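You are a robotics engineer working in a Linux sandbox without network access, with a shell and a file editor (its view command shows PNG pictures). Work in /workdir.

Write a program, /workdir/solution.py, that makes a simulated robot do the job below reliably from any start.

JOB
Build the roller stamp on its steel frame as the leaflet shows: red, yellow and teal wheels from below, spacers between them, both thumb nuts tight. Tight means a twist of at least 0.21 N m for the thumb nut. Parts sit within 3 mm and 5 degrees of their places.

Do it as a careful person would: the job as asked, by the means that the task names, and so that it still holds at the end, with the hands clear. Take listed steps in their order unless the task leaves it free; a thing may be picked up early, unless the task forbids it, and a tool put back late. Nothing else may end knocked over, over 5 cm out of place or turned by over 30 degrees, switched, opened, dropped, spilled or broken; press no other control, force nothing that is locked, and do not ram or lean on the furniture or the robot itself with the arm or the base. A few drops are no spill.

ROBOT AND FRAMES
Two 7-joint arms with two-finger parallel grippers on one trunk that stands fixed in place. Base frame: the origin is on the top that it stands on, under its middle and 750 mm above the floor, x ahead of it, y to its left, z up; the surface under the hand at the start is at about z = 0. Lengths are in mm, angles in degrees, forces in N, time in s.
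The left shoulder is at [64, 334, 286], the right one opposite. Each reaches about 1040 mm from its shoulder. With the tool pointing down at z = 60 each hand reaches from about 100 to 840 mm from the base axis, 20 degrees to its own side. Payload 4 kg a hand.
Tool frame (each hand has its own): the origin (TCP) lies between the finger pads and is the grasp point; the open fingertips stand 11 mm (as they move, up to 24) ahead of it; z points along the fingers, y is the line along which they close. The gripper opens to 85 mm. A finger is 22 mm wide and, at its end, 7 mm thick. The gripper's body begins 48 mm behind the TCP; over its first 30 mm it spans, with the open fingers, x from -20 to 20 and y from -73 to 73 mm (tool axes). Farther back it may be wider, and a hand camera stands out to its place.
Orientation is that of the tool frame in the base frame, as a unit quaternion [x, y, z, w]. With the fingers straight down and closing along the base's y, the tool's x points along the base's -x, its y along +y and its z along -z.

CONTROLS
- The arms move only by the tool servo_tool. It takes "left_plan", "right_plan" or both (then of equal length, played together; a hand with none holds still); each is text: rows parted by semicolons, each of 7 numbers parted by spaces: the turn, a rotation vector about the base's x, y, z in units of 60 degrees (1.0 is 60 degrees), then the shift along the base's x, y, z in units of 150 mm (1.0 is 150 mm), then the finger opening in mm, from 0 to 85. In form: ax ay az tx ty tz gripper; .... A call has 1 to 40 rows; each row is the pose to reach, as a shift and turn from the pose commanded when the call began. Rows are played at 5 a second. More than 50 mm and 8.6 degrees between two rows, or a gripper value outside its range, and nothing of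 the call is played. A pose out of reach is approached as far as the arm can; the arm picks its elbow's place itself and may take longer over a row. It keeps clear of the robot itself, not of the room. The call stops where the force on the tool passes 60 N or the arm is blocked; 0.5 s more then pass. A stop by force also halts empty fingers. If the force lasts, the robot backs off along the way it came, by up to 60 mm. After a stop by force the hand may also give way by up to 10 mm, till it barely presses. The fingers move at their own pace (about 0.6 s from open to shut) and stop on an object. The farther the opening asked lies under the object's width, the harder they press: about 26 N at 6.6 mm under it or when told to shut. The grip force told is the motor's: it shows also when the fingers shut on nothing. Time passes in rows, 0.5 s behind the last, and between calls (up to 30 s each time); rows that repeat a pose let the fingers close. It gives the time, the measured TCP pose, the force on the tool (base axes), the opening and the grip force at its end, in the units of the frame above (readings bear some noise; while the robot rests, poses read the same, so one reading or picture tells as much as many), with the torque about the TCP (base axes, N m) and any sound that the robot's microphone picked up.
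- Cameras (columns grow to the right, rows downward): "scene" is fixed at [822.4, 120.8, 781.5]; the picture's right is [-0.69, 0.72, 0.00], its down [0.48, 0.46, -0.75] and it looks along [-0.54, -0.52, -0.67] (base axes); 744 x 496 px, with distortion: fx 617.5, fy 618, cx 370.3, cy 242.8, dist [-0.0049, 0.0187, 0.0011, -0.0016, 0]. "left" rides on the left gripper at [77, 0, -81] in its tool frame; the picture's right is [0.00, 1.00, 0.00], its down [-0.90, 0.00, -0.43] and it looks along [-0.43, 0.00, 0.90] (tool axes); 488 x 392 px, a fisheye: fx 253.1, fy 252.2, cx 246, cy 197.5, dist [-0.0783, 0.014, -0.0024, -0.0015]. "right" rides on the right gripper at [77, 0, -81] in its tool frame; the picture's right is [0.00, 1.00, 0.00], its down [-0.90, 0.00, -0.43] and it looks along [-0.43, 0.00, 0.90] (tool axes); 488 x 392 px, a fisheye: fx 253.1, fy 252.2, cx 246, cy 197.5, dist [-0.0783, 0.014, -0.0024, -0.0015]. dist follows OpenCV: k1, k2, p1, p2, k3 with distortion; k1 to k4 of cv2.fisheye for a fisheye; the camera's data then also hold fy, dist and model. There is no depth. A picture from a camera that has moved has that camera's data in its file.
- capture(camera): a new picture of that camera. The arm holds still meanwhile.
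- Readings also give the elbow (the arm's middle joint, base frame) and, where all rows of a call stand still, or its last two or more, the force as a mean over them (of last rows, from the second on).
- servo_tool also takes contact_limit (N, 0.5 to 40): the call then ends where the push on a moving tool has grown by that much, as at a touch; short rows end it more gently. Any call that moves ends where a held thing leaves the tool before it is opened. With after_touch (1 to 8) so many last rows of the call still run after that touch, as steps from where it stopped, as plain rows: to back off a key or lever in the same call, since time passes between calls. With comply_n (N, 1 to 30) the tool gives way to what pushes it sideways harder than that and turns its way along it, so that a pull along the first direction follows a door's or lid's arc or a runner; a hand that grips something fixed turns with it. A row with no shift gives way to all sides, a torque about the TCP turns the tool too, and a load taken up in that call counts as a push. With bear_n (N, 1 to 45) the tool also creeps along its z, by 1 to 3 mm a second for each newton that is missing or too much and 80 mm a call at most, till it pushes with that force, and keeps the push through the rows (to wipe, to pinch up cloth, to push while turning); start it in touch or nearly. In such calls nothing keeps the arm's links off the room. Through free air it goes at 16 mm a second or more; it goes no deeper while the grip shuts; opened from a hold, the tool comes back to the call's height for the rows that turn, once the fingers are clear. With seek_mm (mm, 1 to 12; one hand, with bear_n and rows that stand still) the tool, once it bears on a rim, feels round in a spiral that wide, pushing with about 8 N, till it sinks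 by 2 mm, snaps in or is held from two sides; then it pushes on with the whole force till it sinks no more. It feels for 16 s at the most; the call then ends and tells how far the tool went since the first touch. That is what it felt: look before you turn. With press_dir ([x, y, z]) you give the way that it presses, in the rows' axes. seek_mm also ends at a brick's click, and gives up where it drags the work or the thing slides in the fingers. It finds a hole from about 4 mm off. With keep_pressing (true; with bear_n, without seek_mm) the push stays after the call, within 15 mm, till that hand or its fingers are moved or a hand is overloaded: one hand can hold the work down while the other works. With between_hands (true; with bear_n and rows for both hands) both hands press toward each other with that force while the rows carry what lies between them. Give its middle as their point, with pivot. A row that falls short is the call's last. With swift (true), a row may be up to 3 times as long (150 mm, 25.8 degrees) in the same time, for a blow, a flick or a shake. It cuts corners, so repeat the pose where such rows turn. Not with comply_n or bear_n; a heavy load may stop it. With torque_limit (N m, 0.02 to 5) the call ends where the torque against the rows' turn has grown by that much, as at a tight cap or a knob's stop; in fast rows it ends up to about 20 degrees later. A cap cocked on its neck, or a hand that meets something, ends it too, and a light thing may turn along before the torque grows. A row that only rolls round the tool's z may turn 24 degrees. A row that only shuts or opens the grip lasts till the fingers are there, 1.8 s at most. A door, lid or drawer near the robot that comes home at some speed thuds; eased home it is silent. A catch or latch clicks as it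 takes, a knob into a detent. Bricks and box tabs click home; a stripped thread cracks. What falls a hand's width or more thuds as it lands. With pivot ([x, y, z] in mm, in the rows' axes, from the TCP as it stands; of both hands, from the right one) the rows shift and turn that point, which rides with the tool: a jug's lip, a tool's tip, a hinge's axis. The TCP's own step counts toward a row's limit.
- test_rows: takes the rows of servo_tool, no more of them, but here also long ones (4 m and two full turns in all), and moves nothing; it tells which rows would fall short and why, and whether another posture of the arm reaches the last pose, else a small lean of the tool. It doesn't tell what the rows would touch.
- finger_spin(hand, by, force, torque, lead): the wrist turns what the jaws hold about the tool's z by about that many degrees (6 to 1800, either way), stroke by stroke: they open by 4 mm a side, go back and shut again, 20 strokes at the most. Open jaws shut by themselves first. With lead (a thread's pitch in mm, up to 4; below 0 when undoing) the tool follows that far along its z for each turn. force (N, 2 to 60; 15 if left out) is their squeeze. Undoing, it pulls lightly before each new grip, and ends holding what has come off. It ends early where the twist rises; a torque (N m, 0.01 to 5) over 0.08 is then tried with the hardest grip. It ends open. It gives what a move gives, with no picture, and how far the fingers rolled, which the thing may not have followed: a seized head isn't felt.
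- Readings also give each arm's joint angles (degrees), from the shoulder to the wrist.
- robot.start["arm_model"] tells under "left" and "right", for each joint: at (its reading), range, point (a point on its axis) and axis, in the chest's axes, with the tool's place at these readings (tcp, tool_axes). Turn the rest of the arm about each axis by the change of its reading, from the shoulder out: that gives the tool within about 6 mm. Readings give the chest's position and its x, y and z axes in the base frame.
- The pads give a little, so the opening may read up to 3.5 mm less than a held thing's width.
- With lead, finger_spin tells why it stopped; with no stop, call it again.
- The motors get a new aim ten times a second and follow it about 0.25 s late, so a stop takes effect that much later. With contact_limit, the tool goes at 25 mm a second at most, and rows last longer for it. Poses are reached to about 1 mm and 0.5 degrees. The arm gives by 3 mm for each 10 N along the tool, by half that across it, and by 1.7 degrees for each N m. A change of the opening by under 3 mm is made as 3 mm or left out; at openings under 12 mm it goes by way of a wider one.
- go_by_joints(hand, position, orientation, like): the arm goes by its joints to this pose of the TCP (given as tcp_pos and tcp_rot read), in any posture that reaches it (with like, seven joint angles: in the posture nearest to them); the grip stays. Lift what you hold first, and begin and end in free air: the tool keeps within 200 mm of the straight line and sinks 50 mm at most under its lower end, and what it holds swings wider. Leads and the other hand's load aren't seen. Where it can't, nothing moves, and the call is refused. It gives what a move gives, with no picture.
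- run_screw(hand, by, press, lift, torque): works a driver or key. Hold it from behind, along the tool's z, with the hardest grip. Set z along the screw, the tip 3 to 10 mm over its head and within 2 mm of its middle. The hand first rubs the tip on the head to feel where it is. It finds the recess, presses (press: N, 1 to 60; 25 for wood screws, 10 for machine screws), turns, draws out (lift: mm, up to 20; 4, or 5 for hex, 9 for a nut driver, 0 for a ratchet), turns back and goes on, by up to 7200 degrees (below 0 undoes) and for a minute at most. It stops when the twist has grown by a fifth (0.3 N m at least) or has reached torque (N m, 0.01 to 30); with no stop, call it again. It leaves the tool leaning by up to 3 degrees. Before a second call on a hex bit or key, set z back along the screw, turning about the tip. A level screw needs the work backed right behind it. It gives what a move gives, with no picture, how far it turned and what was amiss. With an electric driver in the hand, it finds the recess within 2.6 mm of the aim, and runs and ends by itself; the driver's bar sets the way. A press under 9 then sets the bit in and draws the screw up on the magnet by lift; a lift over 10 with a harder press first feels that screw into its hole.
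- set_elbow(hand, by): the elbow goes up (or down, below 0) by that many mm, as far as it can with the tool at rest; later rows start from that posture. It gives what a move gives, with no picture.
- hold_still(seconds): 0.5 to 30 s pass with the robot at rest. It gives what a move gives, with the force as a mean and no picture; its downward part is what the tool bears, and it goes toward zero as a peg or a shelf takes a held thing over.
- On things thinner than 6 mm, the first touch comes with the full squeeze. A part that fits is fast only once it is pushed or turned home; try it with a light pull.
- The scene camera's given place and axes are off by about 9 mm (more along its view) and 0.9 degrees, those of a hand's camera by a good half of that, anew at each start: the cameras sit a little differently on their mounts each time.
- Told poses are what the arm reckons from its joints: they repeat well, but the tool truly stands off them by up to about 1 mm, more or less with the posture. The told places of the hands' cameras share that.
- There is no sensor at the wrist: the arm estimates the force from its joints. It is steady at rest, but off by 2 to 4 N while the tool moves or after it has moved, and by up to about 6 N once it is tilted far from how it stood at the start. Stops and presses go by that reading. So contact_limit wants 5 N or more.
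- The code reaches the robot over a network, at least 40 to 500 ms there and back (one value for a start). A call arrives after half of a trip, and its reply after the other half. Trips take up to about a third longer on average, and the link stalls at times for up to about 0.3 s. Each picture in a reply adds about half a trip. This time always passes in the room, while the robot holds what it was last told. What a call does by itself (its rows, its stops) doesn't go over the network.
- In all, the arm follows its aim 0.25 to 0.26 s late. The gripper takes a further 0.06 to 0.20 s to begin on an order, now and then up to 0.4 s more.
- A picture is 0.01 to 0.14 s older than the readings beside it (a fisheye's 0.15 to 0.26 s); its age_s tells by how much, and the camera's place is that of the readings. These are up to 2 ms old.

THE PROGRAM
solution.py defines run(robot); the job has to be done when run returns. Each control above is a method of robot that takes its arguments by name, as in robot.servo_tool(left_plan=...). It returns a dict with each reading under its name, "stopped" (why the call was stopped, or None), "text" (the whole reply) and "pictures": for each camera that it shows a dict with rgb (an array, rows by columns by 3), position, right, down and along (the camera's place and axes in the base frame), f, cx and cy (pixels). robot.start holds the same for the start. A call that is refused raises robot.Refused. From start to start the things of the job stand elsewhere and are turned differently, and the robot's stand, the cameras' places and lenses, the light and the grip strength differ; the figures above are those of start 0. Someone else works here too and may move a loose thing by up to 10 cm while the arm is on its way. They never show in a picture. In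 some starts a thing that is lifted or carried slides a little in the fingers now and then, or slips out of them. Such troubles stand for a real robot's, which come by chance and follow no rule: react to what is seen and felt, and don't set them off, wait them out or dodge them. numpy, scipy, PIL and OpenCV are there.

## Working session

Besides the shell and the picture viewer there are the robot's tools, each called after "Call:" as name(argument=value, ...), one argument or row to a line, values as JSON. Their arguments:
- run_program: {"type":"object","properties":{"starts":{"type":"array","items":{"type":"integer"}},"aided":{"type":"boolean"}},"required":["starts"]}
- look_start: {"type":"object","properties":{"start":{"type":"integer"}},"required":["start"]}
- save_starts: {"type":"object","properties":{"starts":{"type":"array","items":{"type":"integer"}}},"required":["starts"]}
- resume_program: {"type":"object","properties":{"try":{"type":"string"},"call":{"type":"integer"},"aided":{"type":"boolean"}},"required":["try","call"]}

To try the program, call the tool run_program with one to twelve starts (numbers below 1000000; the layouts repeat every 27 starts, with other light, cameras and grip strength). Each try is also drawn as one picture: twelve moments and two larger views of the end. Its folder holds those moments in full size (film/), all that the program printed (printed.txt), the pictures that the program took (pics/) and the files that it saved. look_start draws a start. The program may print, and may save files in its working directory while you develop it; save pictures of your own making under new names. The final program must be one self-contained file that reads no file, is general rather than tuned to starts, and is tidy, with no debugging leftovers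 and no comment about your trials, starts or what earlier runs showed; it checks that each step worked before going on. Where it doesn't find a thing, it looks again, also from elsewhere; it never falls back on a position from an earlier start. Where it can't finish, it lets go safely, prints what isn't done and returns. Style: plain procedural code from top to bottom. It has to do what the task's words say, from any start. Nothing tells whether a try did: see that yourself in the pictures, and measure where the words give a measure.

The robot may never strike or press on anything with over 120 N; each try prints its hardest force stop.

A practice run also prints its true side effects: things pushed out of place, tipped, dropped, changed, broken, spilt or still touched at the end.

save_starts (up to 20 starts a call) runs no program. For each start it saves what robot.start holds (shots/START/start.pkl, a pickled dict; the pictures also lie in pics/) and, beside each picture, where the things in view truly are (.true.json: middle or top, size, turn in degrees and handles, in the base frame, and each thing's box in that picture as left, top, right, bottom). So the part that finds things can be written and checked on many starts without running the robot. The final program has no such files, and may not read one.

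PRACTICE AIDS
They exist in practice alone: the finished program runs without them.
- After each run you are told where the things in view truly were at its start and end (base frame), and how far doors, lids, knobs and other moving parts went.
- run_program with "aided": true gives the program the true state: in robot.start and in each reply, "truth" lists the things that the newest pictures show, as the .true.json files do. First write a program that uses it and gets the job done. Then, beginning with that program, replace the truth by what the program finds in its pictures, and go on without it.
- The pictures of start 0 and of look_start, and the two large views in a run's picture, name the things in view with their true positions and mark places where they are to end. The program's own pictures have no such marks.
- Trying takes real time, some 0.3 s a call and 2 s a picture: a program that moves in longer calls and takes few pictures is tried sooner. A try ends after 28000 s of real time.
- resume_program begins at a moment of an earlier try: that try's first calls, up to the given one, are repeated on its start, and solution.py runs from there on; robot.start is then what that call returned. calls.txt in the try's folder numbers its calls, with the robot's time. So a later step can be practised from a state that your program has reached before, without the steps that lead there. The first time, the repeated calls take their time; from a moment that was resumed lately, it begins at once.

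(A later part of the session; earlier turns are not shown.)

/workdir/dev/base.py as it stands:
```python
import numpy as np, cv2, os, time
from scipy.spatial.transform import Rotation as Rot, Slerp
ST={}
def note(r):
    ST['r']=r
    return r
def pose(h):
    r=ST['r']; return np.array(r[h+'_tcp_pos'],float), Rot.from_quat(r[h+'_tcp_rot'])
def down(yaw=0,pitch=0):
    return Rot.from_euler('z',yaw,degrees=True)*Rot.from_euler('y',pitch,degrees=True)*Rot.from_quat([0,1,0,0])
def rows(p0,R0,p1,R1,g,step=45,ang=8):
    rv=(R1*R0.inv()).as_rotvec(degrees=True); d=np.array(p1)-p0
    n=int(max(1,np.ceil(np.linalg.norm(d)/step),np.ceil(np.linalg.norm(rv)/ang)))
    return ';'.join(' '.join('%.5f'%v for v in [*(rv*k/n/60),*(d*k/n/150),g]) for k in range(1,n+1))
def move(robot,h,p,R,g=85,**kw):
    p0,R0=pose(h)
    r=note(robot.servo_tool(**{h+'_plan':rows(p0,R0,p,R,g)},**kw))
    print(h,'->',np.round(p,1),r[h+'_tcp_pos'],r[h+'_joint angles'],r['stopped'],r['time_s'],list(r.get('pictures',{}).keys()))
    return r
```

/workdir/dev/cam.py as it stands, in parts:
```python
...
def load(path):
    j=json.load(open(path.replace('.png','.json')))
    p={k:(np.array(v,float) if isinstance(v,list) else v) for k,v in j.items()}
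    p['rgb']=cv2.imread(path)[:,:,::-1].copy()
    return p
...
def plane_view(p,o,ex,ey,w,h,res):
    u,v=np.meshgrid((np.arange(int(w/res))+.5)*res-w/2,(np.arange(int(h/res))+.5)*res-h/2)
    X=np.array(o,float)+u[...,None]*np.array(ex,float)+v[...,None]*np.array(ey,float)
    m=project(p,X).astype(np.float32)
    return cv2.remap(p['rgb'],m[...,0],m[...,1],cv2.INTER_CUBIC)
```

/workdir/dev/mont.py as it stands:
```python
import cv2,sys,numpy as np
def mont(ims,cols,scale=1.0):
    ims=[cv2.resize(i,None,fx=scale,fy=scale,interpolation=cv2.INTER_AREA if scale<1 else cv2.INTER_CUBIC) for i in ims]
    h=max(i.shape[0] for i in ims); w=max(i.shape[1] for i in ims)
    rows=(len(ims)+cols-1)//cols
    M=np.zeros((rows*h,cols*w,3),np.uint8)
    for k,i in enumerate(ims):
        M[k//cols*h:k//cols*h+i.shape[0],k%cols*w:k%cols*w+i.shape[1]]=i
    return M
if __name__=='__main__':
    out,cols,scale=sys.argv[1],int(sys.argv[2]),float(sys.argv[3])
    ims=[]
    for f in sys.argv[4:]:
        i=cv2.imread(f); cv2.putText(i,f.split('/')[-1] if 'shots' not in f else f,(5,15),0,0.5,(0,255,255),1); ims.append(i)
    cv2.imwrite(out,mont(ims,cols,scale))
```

View /workdir/dev/m1.png

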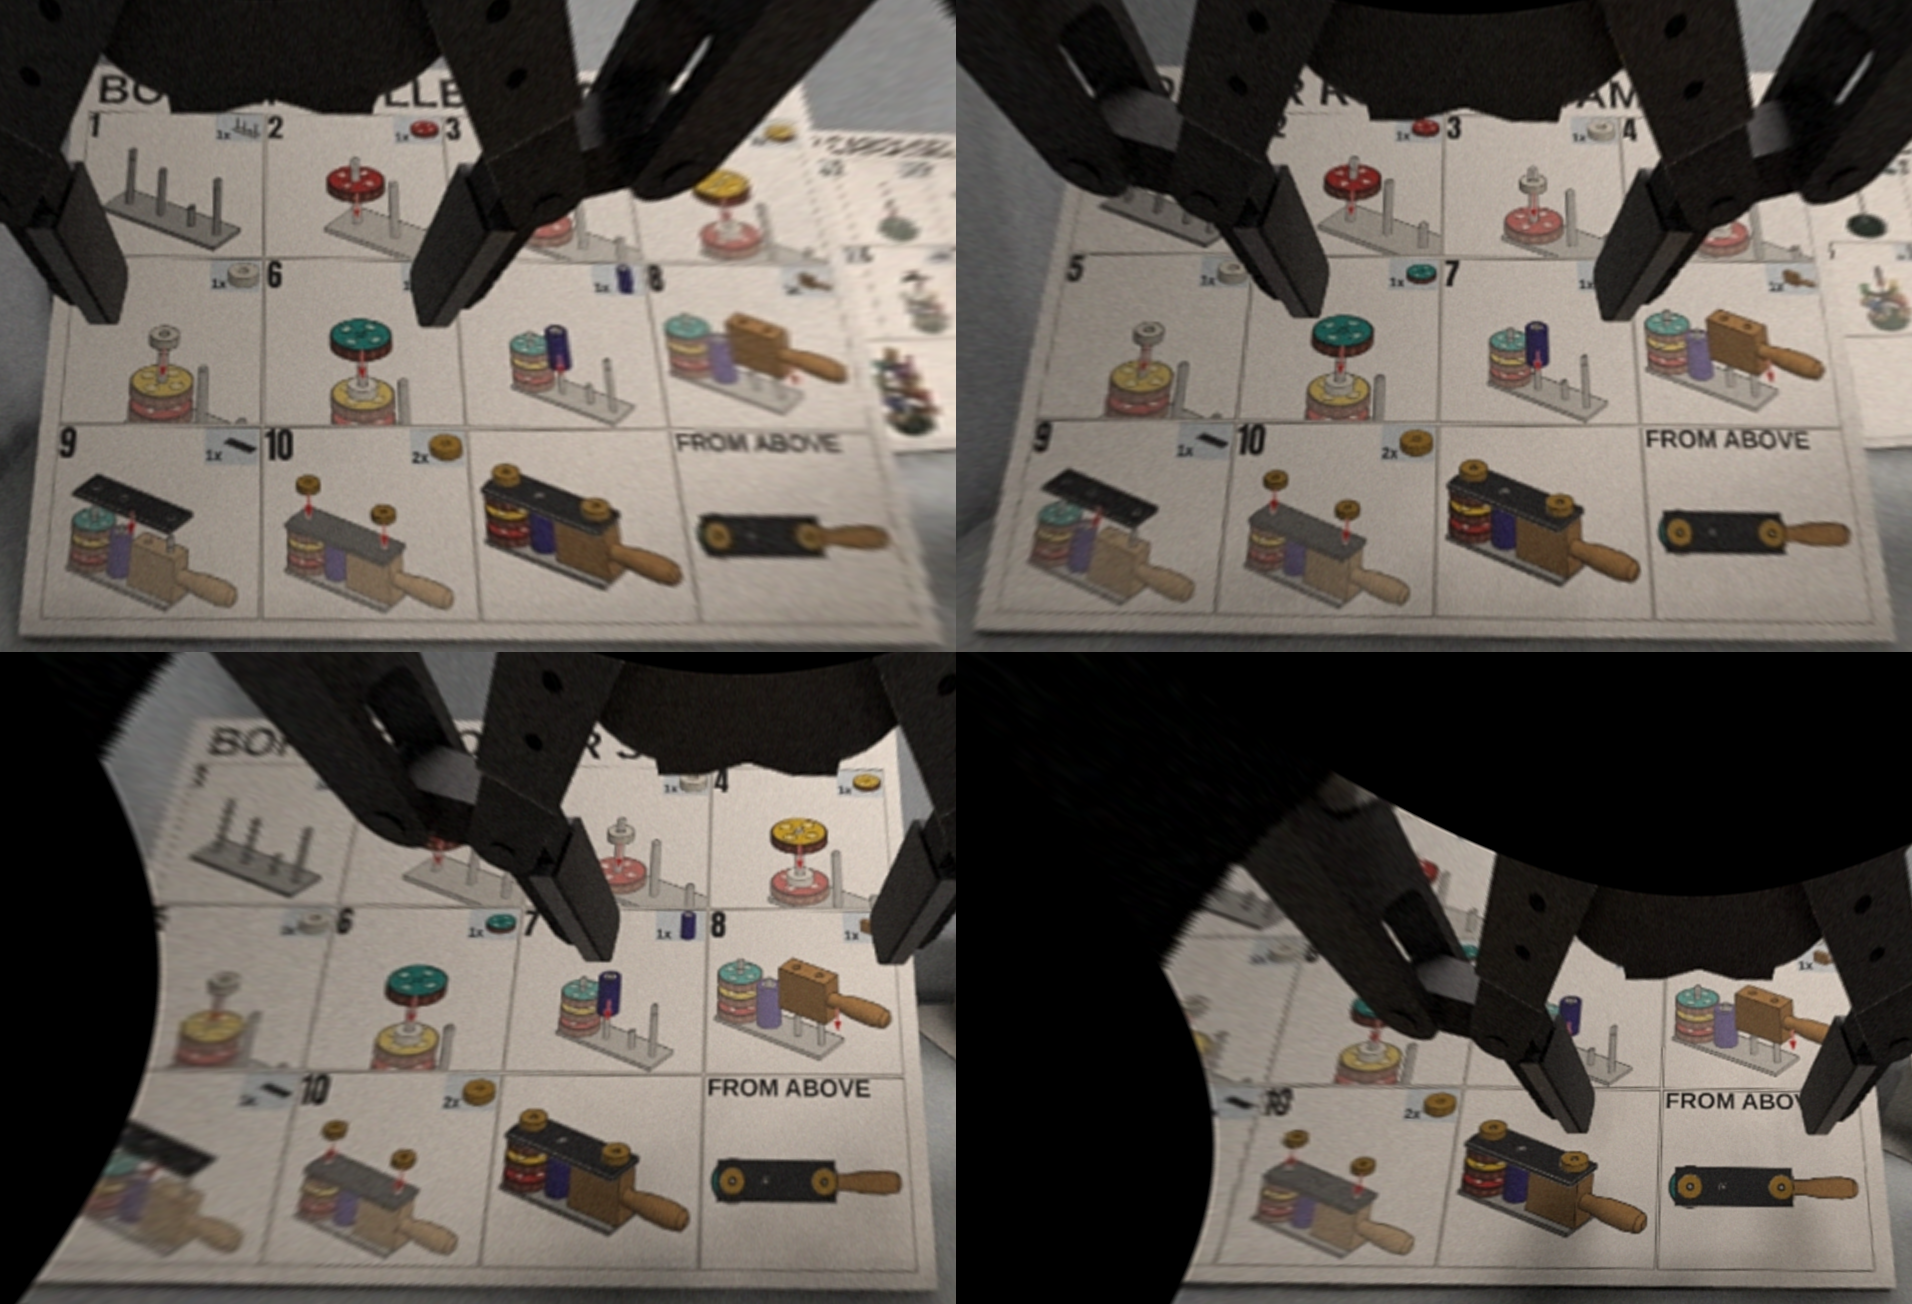

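View /workdir/dev/m2.png

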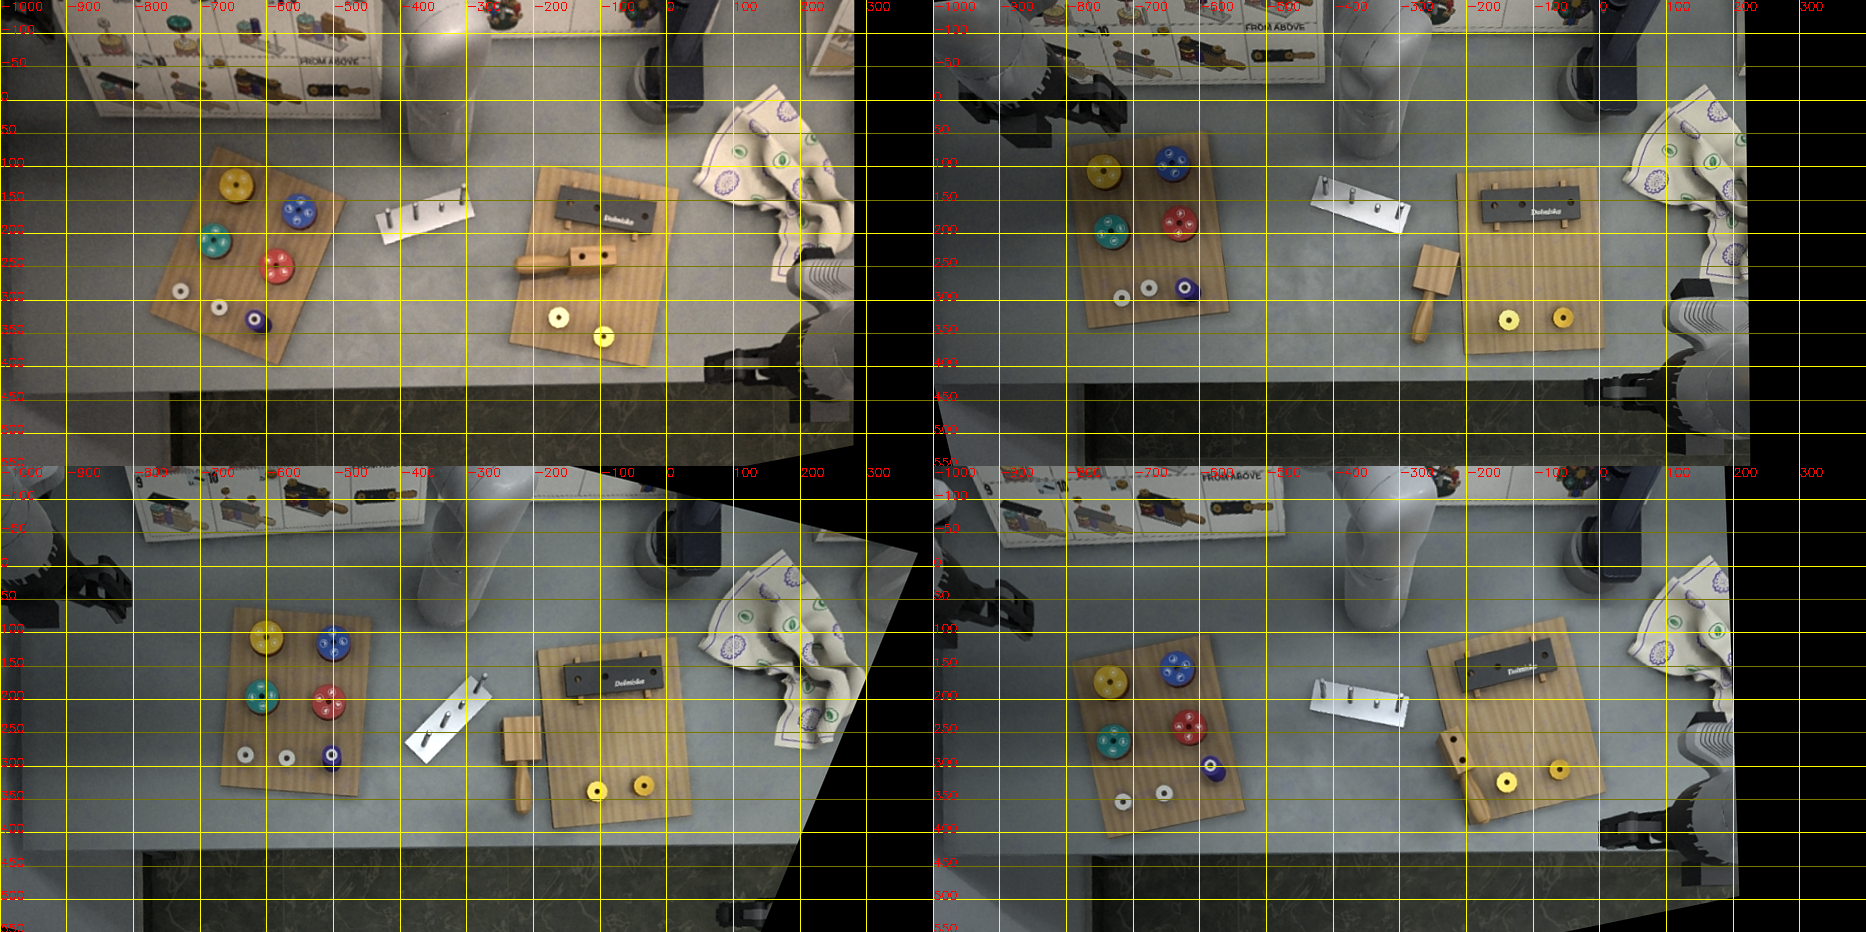

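```bash
cd /workdir; cat > dev/kin.py <<'E'
import numpy as np, pickle
from scipy.spatial.transform import Rotation as Rot
from scipy.optimize import least_squares
S=pickle.load(open('/workdir/shots/0/start.pkl','rb')); AM=S['arm_model']; CH=np.array(S['chest position'])
def fk(h,q):
    m=AM[h]; R=np.eye(3); t=np.zeros(3); pts=[]
    for i in range(7):
        a=np.array(m['axis'][i]); a=a/np.linalg.norm(a); p=np.array(m['point'][i])
        pts.append(R@p+t+CH)
        Ri=Rot.from_rotvec(a*np.radians(q[i]-m['at'][i])).as_matrix()
        t=t+R@(p-Ri@p); R=R@Ri
    return R@np.array(m['tcp'])+t+CH, R@np.array(m['tool_axes']).T, np.array(pts)
def ik(h,p,R,q0):
    rg=np.array(AM[h]['range'])
    def f(q):
        a,b,_=fk(h,q); return np.r_[a-p,200*Rot.from_matrix(b@R.T).as_rotvec(),0.01*(q[2]-q0[2])]
    s=least_squares(f,np.clip(q0,rg[:,0]+1,rg[:,1]-1),bounds=(rg[:,0],rg[:,1])); return s.x,np.linalg.norm(s.fun[:6])
if __name__=='__main__':
    D=Rot.from_quat([0,1,0,0]).as_matrix()
    for z in (15,30,60,100,150):
        for d in range(150,260,5):
            q,e=ik('right',np.array([60+d,-330,z]),D,np.array([0,0,0,140,0,40,-160.]))
            if e<0.3: print('right z',z,'min d',d,q.round(0)); break
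        for d in range(745,600,-5):
            q,e=ik('left',np.array([60+d*.35,330-d*.9367,z]),D,np.array([60,70,0,20,0,90,150.]))
            if e<0.3: print('left z',z,'max d',d,q.round(0)); break
    print(fk('right',[0]*7)[2].round(1), fk('right',[0]*7)[:2])
    print(fk('left',[0]*7)[2].round(1), fk('left',[0]*7)[:2])
E
python3 dev/kin.py
```

```text
right z 15 min d 240 [  -0.   33.    0.  145.   -5.    2. -175.]
left z 15 max d 730 [ 69.  82.   0.  13.   0.  86. 111.]
right z 30 min d 240 [   0.   29.    1.  144.   -5.    6. -175.]
left z 30 max d 730 [ 69.  81.   0.  11.   0.  88. 111.]
right z 60 min d 230 [   2.   22.    3.  145.   -4.   13. -175.]
left z 60 max d 730 [ 69.  82.   0.   4.   0.  94. 111.]
right z 100 min d 210 [   7.   12.    8.  145.   -4.   24. -175.]
left z 100 max d 725 [ 69.  79.   3.   2.  -3.  99. 111.]
right z 150 min d 160 [ -58.   -6.  -51.  145.   -8.   39. -167.]
left z 150 max d 710 [ 69.  71.   0.  13.   0.  97. 111.]
[[  59.8 -330.2  157.3]
 [  59.8 -335.6  285.6]
 [  59.8 -342.   496. ]
 [  59.7 -335.6  706.4]
 [  59.8 -329.2  914.9]
 [  59.8 -329.  1020.8]
 [  59.8 -328.8 1188.2]] (array([  59.80065889, -328.73204429, 1330.30662294]), array([[-1.00000211e+00,  4.94866306e-05,  1.70257427e-04],
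       [-5.02915205e-05, -1.00000328e+00, -3.06244049e-05],
       [ 1.67056014e-04, -2.96328895e-05,  1.00000139e+00]]))
[[  59.8  329.8  157.3]
 [  59.8  335.2  285.6]
 [  59.8  341.6  496. ]
 [  59.7  335.2  706.4]
 [  59.7  328.8  914.9]
 [  59.8  328.6 1020.8]
 [  59.7  328.5 1188.2]] (array([  59.71919715,  328.5481402 , 1330.2501269 ]), array([[-1.00000006e+00, -5.76595683e-05,  9.74691290e-05],
       [ 5.76920362e-05, -1.00000002e+00,  2.52281268e-05],
       [ 9.74876749e-05,  2.52937463e-05,  1.00000004e+00]]))
```

```bash
cd /workdir; cat dev/base.py > solution.py; cat >> solution.py <<'E'
def run(robot):
    note(robot.start)
    T={t['name']:t for t in robot.start['truth']} if isinstance(robot.start['truth'],list) else robot.start['truth']
    print(robot.start['truth'])
    def shot(h): 
        r=robot.capture(camera=h); print('cap',r.keys())
    move(robot,'left',[260,-100,200],down(0))
    shot('left')
    for p,y in (([200,-90,90],0),([260,-155,120],0),([345,-130,70],0),([260,-155,120],-60),([260,-155,120],-120),([220,-340,130],-120),([200,-340,110],-170),([220,-340,110],-90),([200,-300,110],-90)):
        move(robot,'left',p,down(y)); shot('left')
    move(robot,'left',[300,0,250],down(-90))
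    for p,y in (([255,-575,200],0),([255,-575,60],0),([215,-667,60],0),([313,-661,60],0),([340,-598,100],0),([255,-575,100],90),([340,-598,100],90),([300,-400,150],90),([280,-400,130],150)):
        move(robot,'right',p,down(y)); shot('right')
    print(robot.test_rows(right_plan='0 0 0 0.2 0.4 -0.5 85; 0 0 0 -0.2 0.4 -0.5 85')['text'])
E
```

```text
(no output)
```

Call:
run_program(
  starts=[9],
  aided=true,
)

```text
start 9: the program ran to its end; ended at 53 s after 40 calls; force stops 0; side effects: none; picture: runs/004_start9/film.png
truly, at the start (base frame, mm): roller frame middle [179.0, -354.0, 39.0], turned 107.0 degrees; red pattern wheel middle [255.0, -575.0, 14.0], turned -38.0 degrees; yellow pattern wheel middle [134.0, -632.0, 14.0], turned 37.0 degrees; teal pattern wheel middle [215.0, -667.0, 14.0], turned -13.0 degrees; spacer middle [289.0, -718.0, 13.0], turned -113.0 degrees; spacer middle [313.0, -661.0, 13.0], turned -113.0 degrees; ink roller middle [340.0, -598.0, 35.0], turned -113.0 degrees; roller handle middle [261.0, -155.0, 35.0], turned -87.0 degrees; cheek plate middle [182.0, -88.0, 20.0], turned 79.0 degrees; thumb nut middle [339.0, -160.0, 15.0], turned -101.0 degrees; thumb nut middle [368.0, -94.0, 15.0], turned -19.0 degrees; leaflet middle [-68.0, -624.0, 133.0], turned 88.0 degrees; wheel board middle [235.0, -621.0, 4.0], turned 67.0 degrees; blue pattern wheel middle [174.0, -540.0, 14.0], turned -13.0 degrees; handle board middle [260.0, -103.0, 9.0], turned 79.0 degrees
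truly, at the end (base frame, mm): roller frame middle [179.0, -354.0, 39.0], turned 107.0 degrees; red pattern wheel middle [255.0, -575.0, 14.0], turned -38.0 degrees; yellow pattern wheel middle [134.0, -632.0, 14.0], turned 37.0 degrees; teal pattern wheel middle [215.0, -667.0, 14.0], turned -13.0 degrees; spacer middle [289.0, -718.0, 13.0], turned -113.0 degrees; spacer middle [313.0, -661.0, 13.0], turned -113.0 degrees; ink roller middle [283.0, -614.0, 35.0], turned -121.0 degrees; roller handle middle [261.0, -155.0, 35.0], turned -87.0 degrees; cheek plate middle [182.0, -88.0, 20.0], turned 79.0 degrees; thumb nut middle [339.0, -160.0, 15.0], turned -101.0 degrees; thumb nut middle [368.0, -94.0, 15.0], turned -19.0 degrees; blue pattern wheel middle [174.0, -540.0, 14.0], turned -13.0 degrees; wheel board middle [235.0, -621.0, 4.0], turned 67.0 degrees; handle board middle [260.0, -103.0, 9.0], turned 79.0 degrees; napkin middle [159.0, 188.0, 20.0], its own corners [[187.0, 268.0, 0.0], [286.0, 162.0, 0.0], [122.0, 57.0, 0.0], [19.0, 144.0, 0.0]], 36% lying open; leaflet middle [-68.0, -624.0, 133.0], turned 88.0 degrees
one 17.0 []
cap dict_keys(['stopped', 'text', 'taken', 'truth', 'pictures'])
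left -> [ 200 -340  110] [255.8, -163.2, 120.5] [38.7, 90.1, -115.3, 82.9, 93.8, 115.4, 175.3] None 18.6 []
cap dict_keys(['stopped', 'text', 'taken', 'truth', 'pictures'])
left -> [ 220 -340  110] [219.8, -339.9, 109.6] [63.2, 81.0, -94.6, 33.1, 88.6, 100.2, 173.0] None 21.1 []
cap dict_keys(['stopped', 'text', 'taken', 'truth', 'pictures'])
left -> [ 200 -300  110] [201.3, -300.1, 110.0] [56.0, 81.2, -96.5, 52.6, 87.4, 100.0, 160.6] None 22.9 []
cap dict_keys(['stopped', 'text', 'taken', 'truth', 'pictures'])
left -> [300   0 250] [298.3, 0.2, 250.1] [10.1, 62.7, -108.0, 96.3, 60.1, 102.6, 156.0] None 25.9 []
right -> [ 255 -575  200] [255.5, -576.0, 200.3] [-27.3, 9.0, 28.1, 119.5, -5.3, 52.6, -121.7] None 28.9 []
cap dict_keys(['stopped', 'text', 'taken', 'truth', 'pictures'])
right -> [ 255 -575   60] [254.9, -574.2, 59.6] [-37.8, 27.8, 18.1, 130.8, -20.9, 24.0, -106.8] None 31.9 []
cap dict_keys(['stopped', 'text', 'taken', 'truth', 'pictures'])
right -> [ 215 -667   60] [214.8, -667.2, 59.8] [-51.9, 32.1, 18.7, 120.1, -19.7, 30.8, -94.9] None 34.0 []
cap dict_keys(['stopped', 'text', 'taken', 'truth', 'pictures'])
right -> [ 313 -661   60] [312.3, -661.4, 60.1] [-39.4, 35.7, 19.2, 111.7, -19.3, 35.7, -108.9] None 36.8 []
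cap dict_keys(['stopped', 'text', 'taken', 'truth', 'pictures'])
right -> [ 340 -598  100] [340.1, -597.8, 100.7] [-27.0, 28.4, 23.0, 115.5, -16.9, 39.1, -119.4] None 38.8 []
cap dict_keys(['stopped', 'text', 'taken', 'truth', 'pictures'])
right -> [ 255 -575  100] [255.6, -574.6, 99.0] [-52.9, 21.2, -1.7, 127.9, 1.2, 30.9, -39.7] None 43.4 []
cap dict_keys(['stopped', 'text', 'taken', 'truth', 'pictures'])
right -> [ 340 -598  100] [339.0, -597.9, 101.2] [-46.0, 27.5, -2.7, 114.7, 2.0, 37.8, -48.0] None 46.0 []
cap dict_keys(['stopped', 'text', 'taken', 'truth', 'pictures'])
right -> [ 300 -400  150] [301.1, -399.9, 149.5] [-22.2, 7.4, -6.4, 133.6, 1.4, 39.0, -75.2] None 49.2 []
cap dict_keys(['stopped', 'text', 'taken', 'truth', 'pictures'])
right -> [ 280 -400  130] [280.1, -400.6, 129.6] [-30.0, 8.8, -13.6, 138.3, 4.0, 33.4, -16.6] None 52.2 []
cap dict_keys(['stopped', 'text', 'taken', 'truth', 'pictures'])
right hand would fall short: row 2 (row 2: joint 4 at its end (1 is at the shoulder); short by 38.0 mm and 0.0 degrees; no clear posture reaches the last pose from here; it does with the tool turned by [-13.0, 7.0, 0.0] degrees about the base axes)
```

```bash
cd /workdir; head -c 3000 runs/004_start9/printed.txt | head -1 | cut -c1-600; grep -- '->' runs/004_start9/printed.txt | head -12; ls runs/004_start9/pics | grep png | tr '\n' ' '; python3 dev/mont.py dev/m1.png 3 1.3 $(ls runs/004_start9/pics/*left.png | tail -9);  python3 dev/mont.py dev/m2.png 3 1.3 $(ls runs/004_start9/pics/*right.png | tail -9)
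```

```text
[{'name': 'roller frame', 'centre': [179.0, -354.0, 39.0], 'size': [144.0, 48.0, 78.0], 'yaw': 107.0, 'tilt': 0, 'foot_top_z': [0.0, 78.0]}, {'name': 'red pattern wheel', 'centre': [255.0, -575.0, 14.0], 'size': [52.0, 52.0, 12.0], 'yaw': -38.0, 'tilt': 0, 'foot_top_z': [8.0, 20.0]}, {'name': 'yellow pattern wheel', 'centre': [134.0, -632.0, 14.0], 'size': [52.0, 52.0, 12.0], 'yaw': 37.0, 'tilt': 0, 'foot_top_z': [8.0, 20.0]}, {'name': 'teal pattern wheel', 'centre': [215.0, -667.0, 14.0], 'size': [52.0, 52.0, 12.0], 'yaw': -13.0, 'tilt': 0, 'foot_top_z': [8.0, 20.0]}, {'name': 'spacer', 'cent
left -> [ 260 -100  200] [259.8, -99.3, 199.6] [62.6, 28.1, -3.6, 90.1, 2.1, 62.0, 113.2] None 2.1 []
left -> [200 -90  90] [200.2, -91.2, 90.4] [69.3, 34.0, -3.0, 104.5, 2.6, 41.3, 106.2] None 4.2 []
left -> [ 260 -155  120] [260.4, -154.0, 120.1] [64.9, 39.6, -4.0, 85.5, 2.9, 55.0, 110.4] None 6.3 []
left -> [ 345 -130   70] [344.7, -130.4, 69.4] [55.9, 45.8, -3.6, 84.0, 2.9, 50.5, 119.9] None 8.3 []
left -> [ 260 -155  120] [260.0, -155.2, 120.2] [55.7, 41.2, -20.1, 85.5, 16.0, 55.7, 159.8] None 11.4 []
left -> [ 260 -155  120] [260.6, -155.0, 120.1] [35.8, 87.5, -111.0, 84.2, 89.6, 111.1, 175.5] None 15.1 []
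left -> [ 220 -340  130] [257.1, -161.9, 120.4] [39.0, 91.6, -117.8, 82.9, 95.4, 117.4, 175.2] None 17.0 []
left -> [ 200 -340  110] [255.8, -163.2, 120.5] [38.7, 90.1, -115.3, 82.9, 93.8, 115.4, 175.3] None 18.6 []
left -> [ 220 -340  110] [219.8, -339.9, 109.6] [63.2, 81.0, -94.6, 33.1, 88.6, 100.2, 173.0] None 21.1 []
left -> [ 200 -300  110] [201.3, -300.1, 110.0] [56.0, 81.2, -96.5, 52.6, 87.4, 100.0, 160.6] None 22.9 []
left -> [300   0 250] [298.3, 0.2, 250.1] [10.1, 62.7, -108.0, 96.3, 60.1, 102.6, 156.0] None 25.9 []
right -> [ 255 -575  200] [255.5, -576.0, 200.3] [-27.3, 9.0, 28.1, 119.5, -5.3, 52.6, -121.7] None 28.9 []
000_left.png 000_right.png 000_scene.png 002_left.png 004_left.png 007_left.png 009_left.png 012_left.png 014_left.png 017_left.png 019_left.png 021_left.png 024_left.png 028_right.png 030_right.png 033_right.png 035_right.png 037_right.png 040_right.png 043_right.png 045_right.png 048_right.png 
```

View /workdir/dev/m1.png

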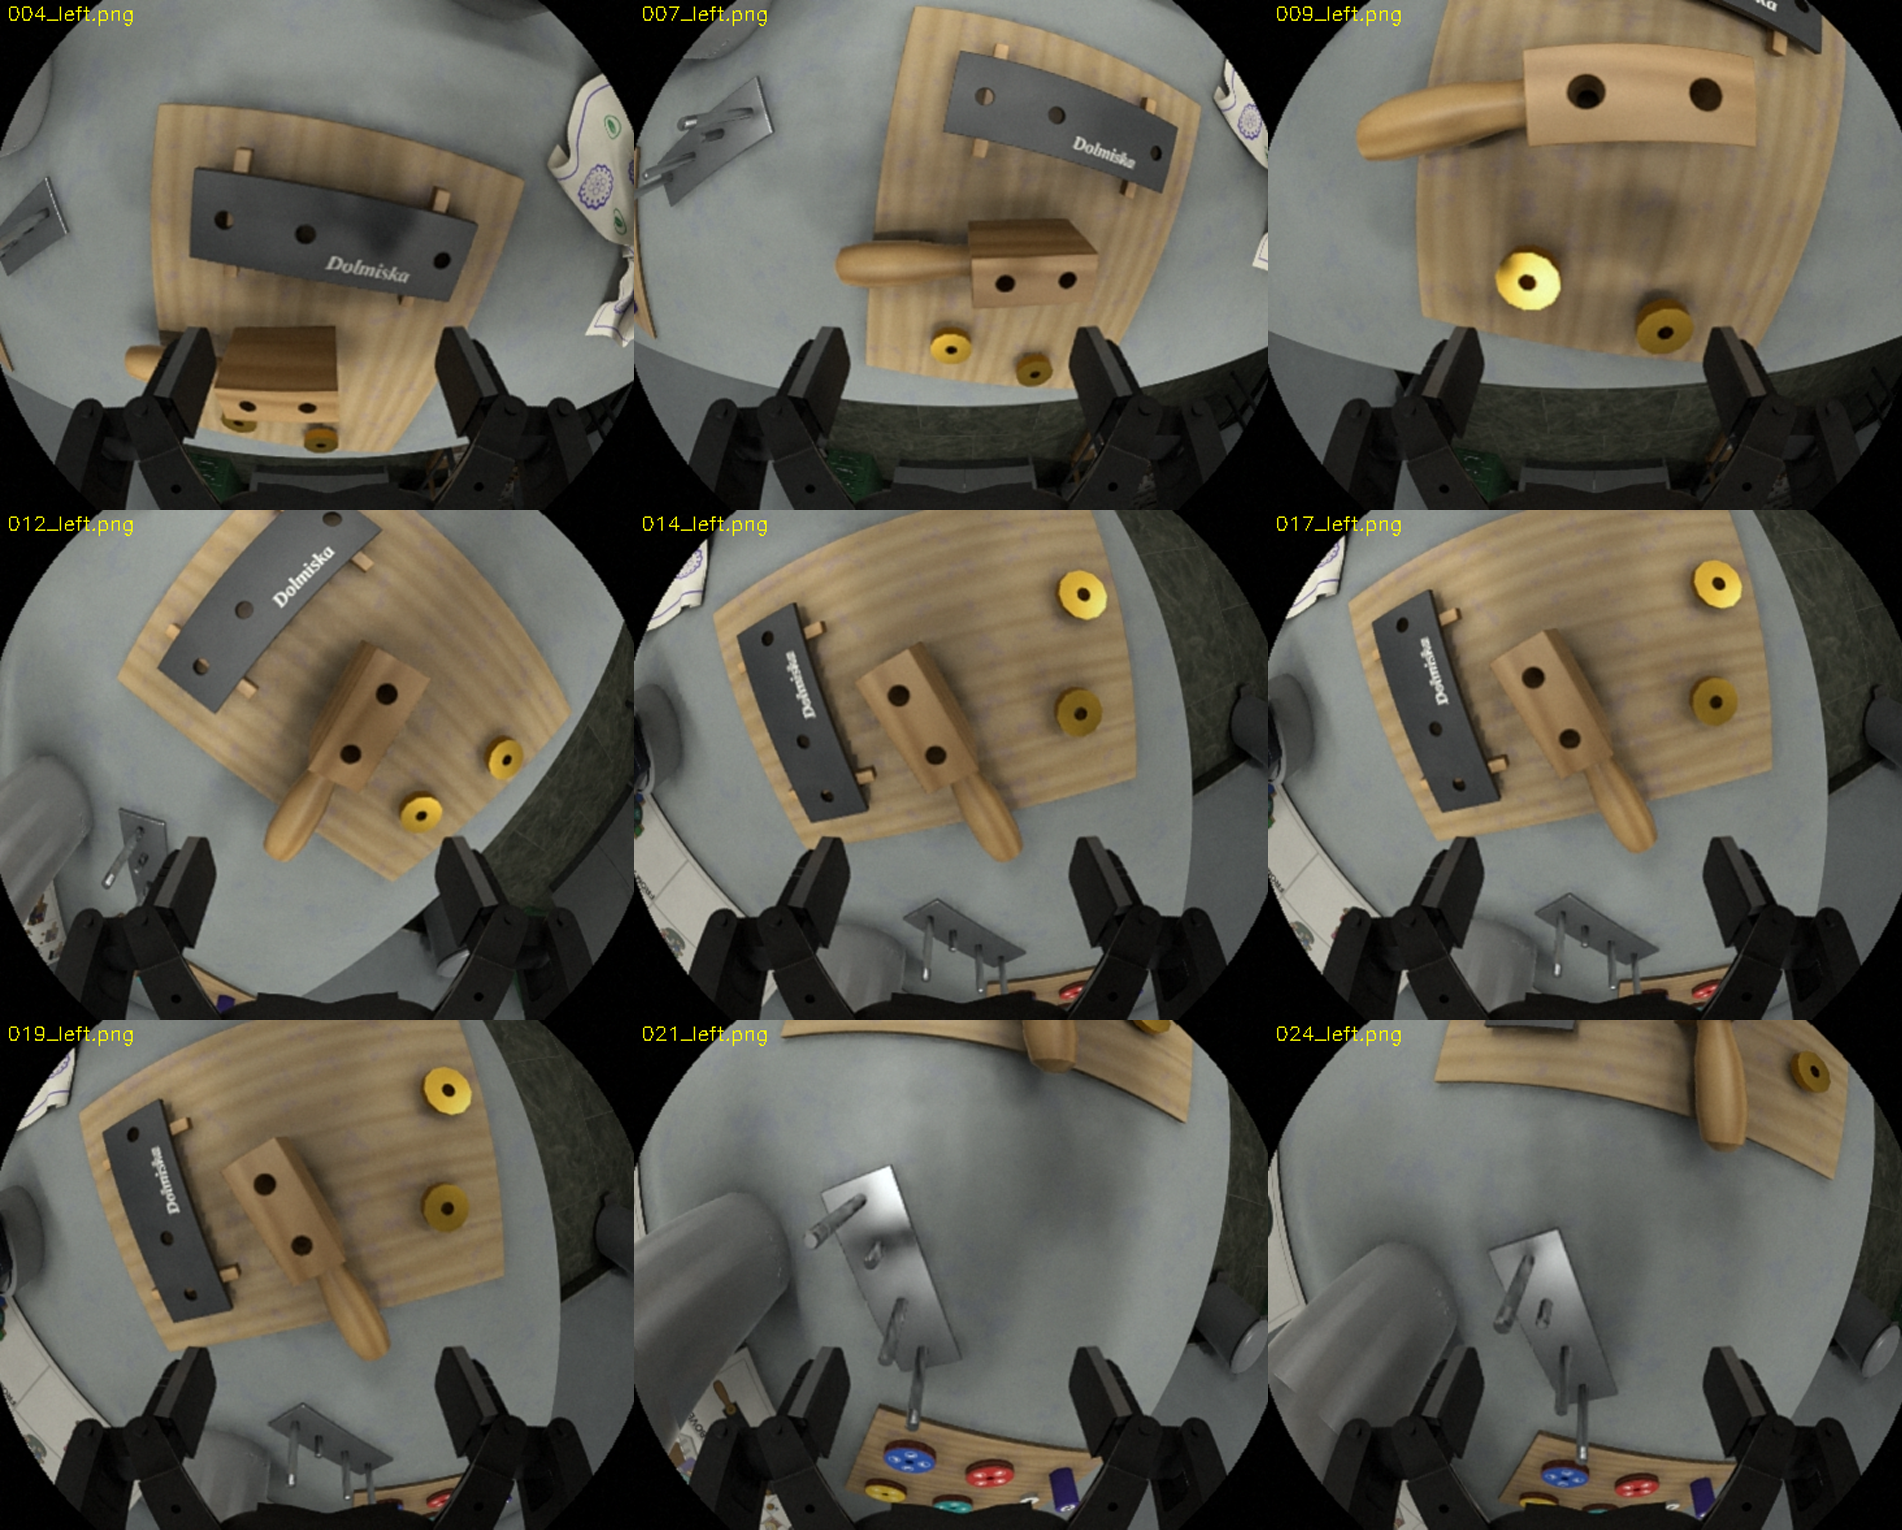

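View /workdir/dev/m2.png

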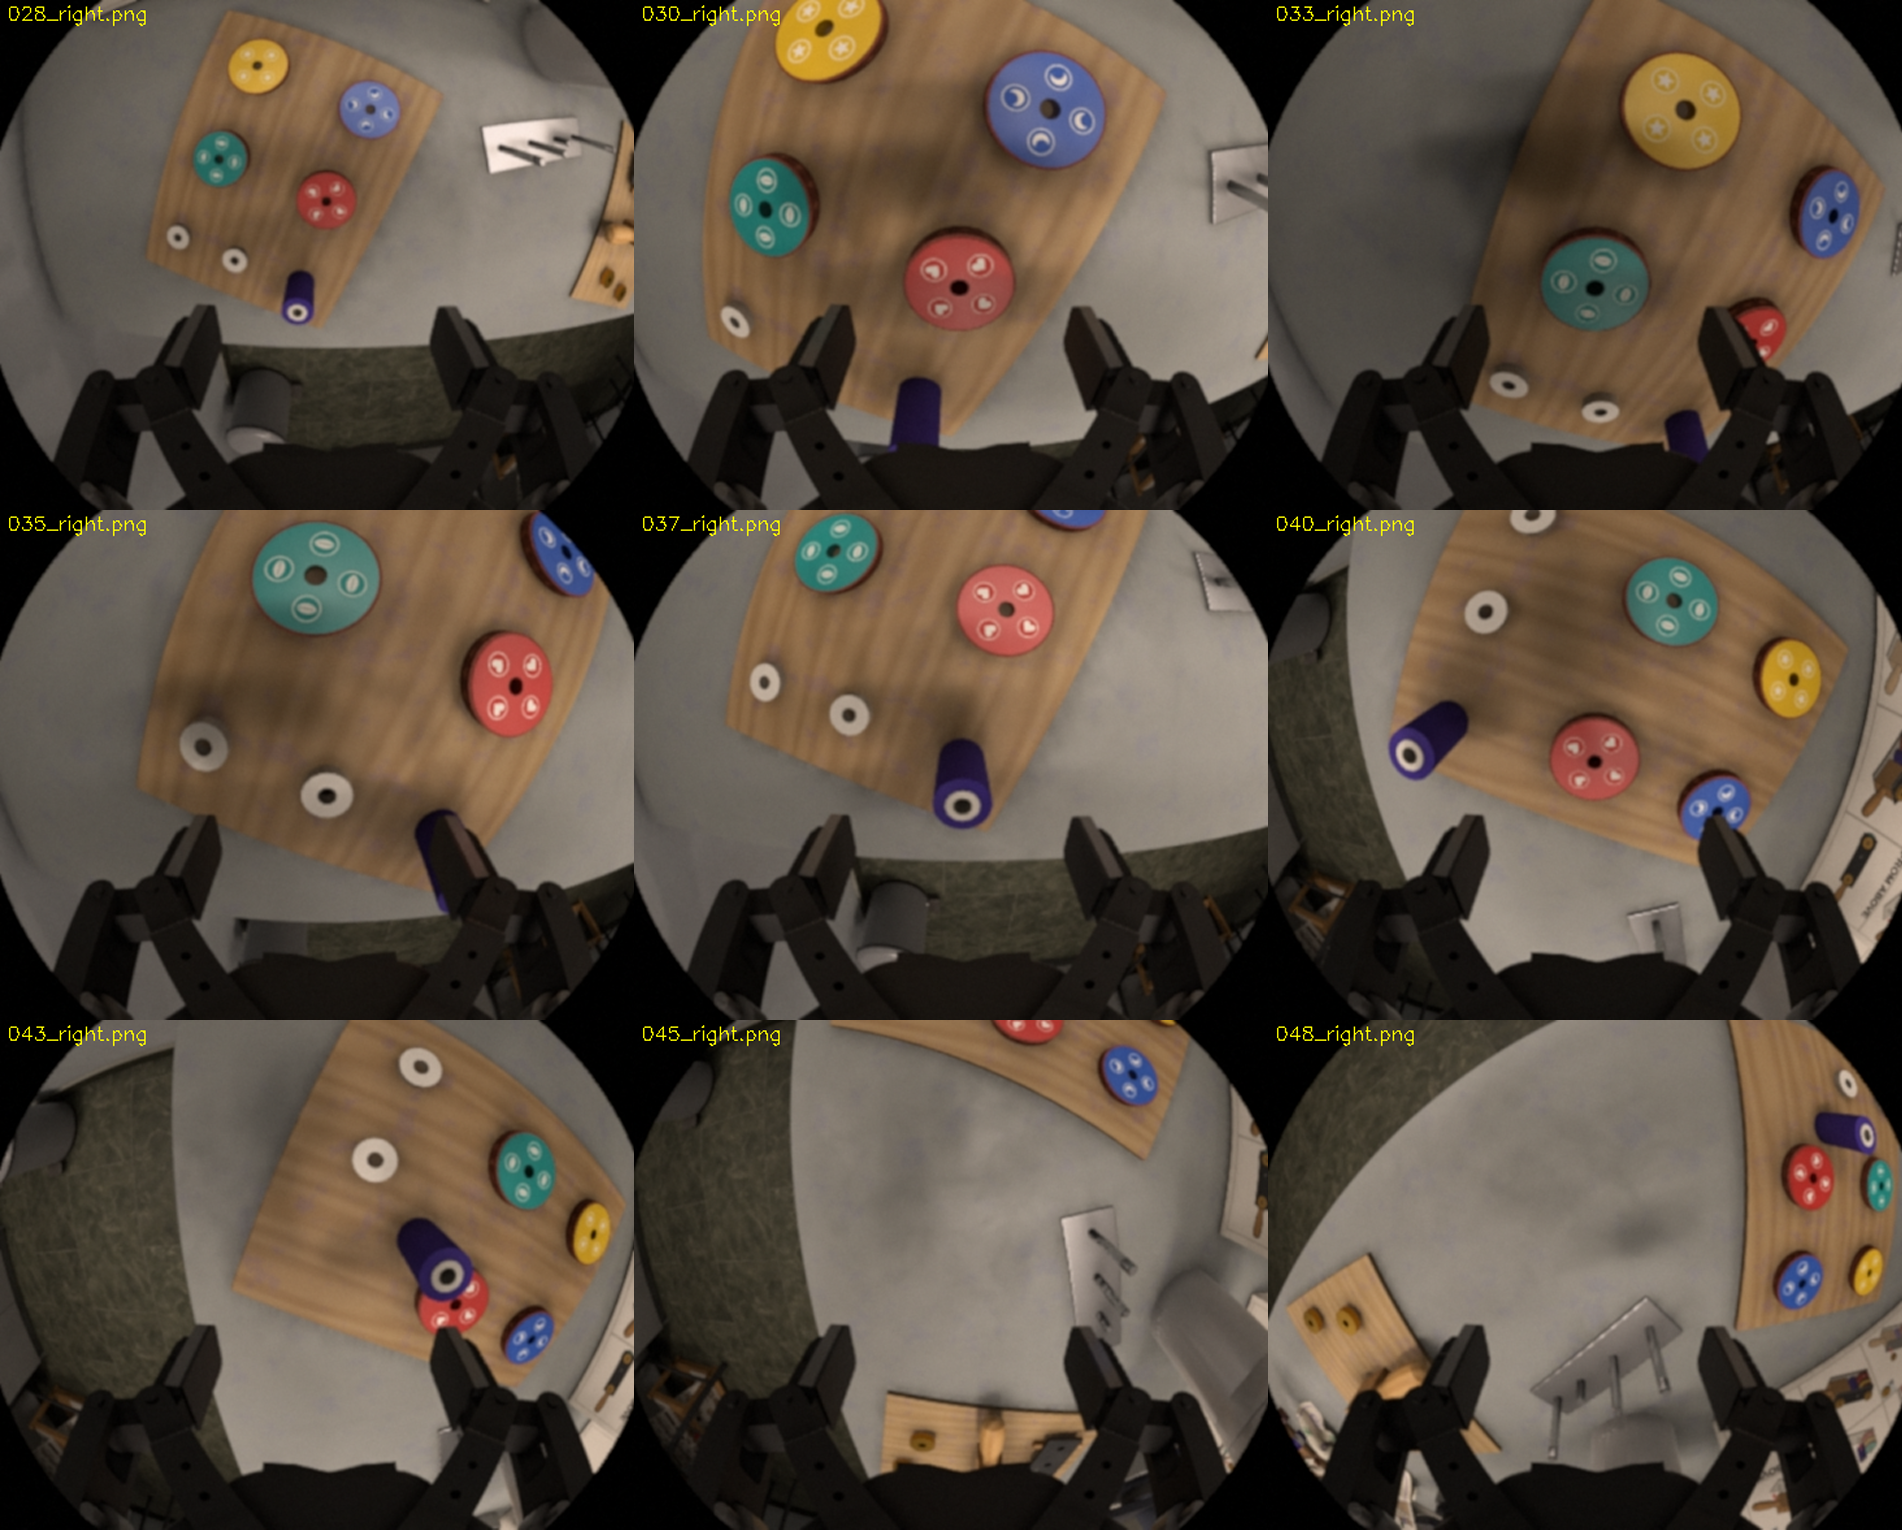

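```bash
cd /workdir; cat >> dev/cam.py <<'E'
def zoom(p,X,size=60,px=460,up=None):
    X=np.array(X,float); a=X-p['position']; a/=np.linalg.norm(a)
    ex=np.cross(p['down'] if up is None else -np.array(up,float),a); ex/=np.linalg.norm(ex); ey=np.cross(a,ex)
    return plane_view(p,X,ex,ey,size,size,size/px)[:,:,::-1].copy()
E
python3 - <<'E'
import sys; sys.path.insert(0,'dev')
from cam import *; from mont import mont
L=lambda k: load(f'runs/004_start9/pics/{k}.png')
ims=[zoom(L('021_left'),[165,-305,45],110),zoom(L('021_left'),[190,-390,45],110),zoom(L('024_left'),[165,-305,55],70),zoom(L('007_left'),[165,-305,45],110),
zoom(L('009_left'),[261,-120,62],80),zoom(L('009_left'),[339,-160,22],45),zoom(L('009_left'),[368,-94,22],45),zoom(L('004_left'),[175,-130,22],60),
zoom(L('030_right'),[255,-575,20],70),zoom(L('033_right'),[174,-540,20],70),zoom(L('035_right'),[313,-661,17],45),zoom(L('043_right'),[283,-614,50],70)]
cv2.imwrite('dev/m1.png',mont(ims,4))
E
```

```text
(no output)
```

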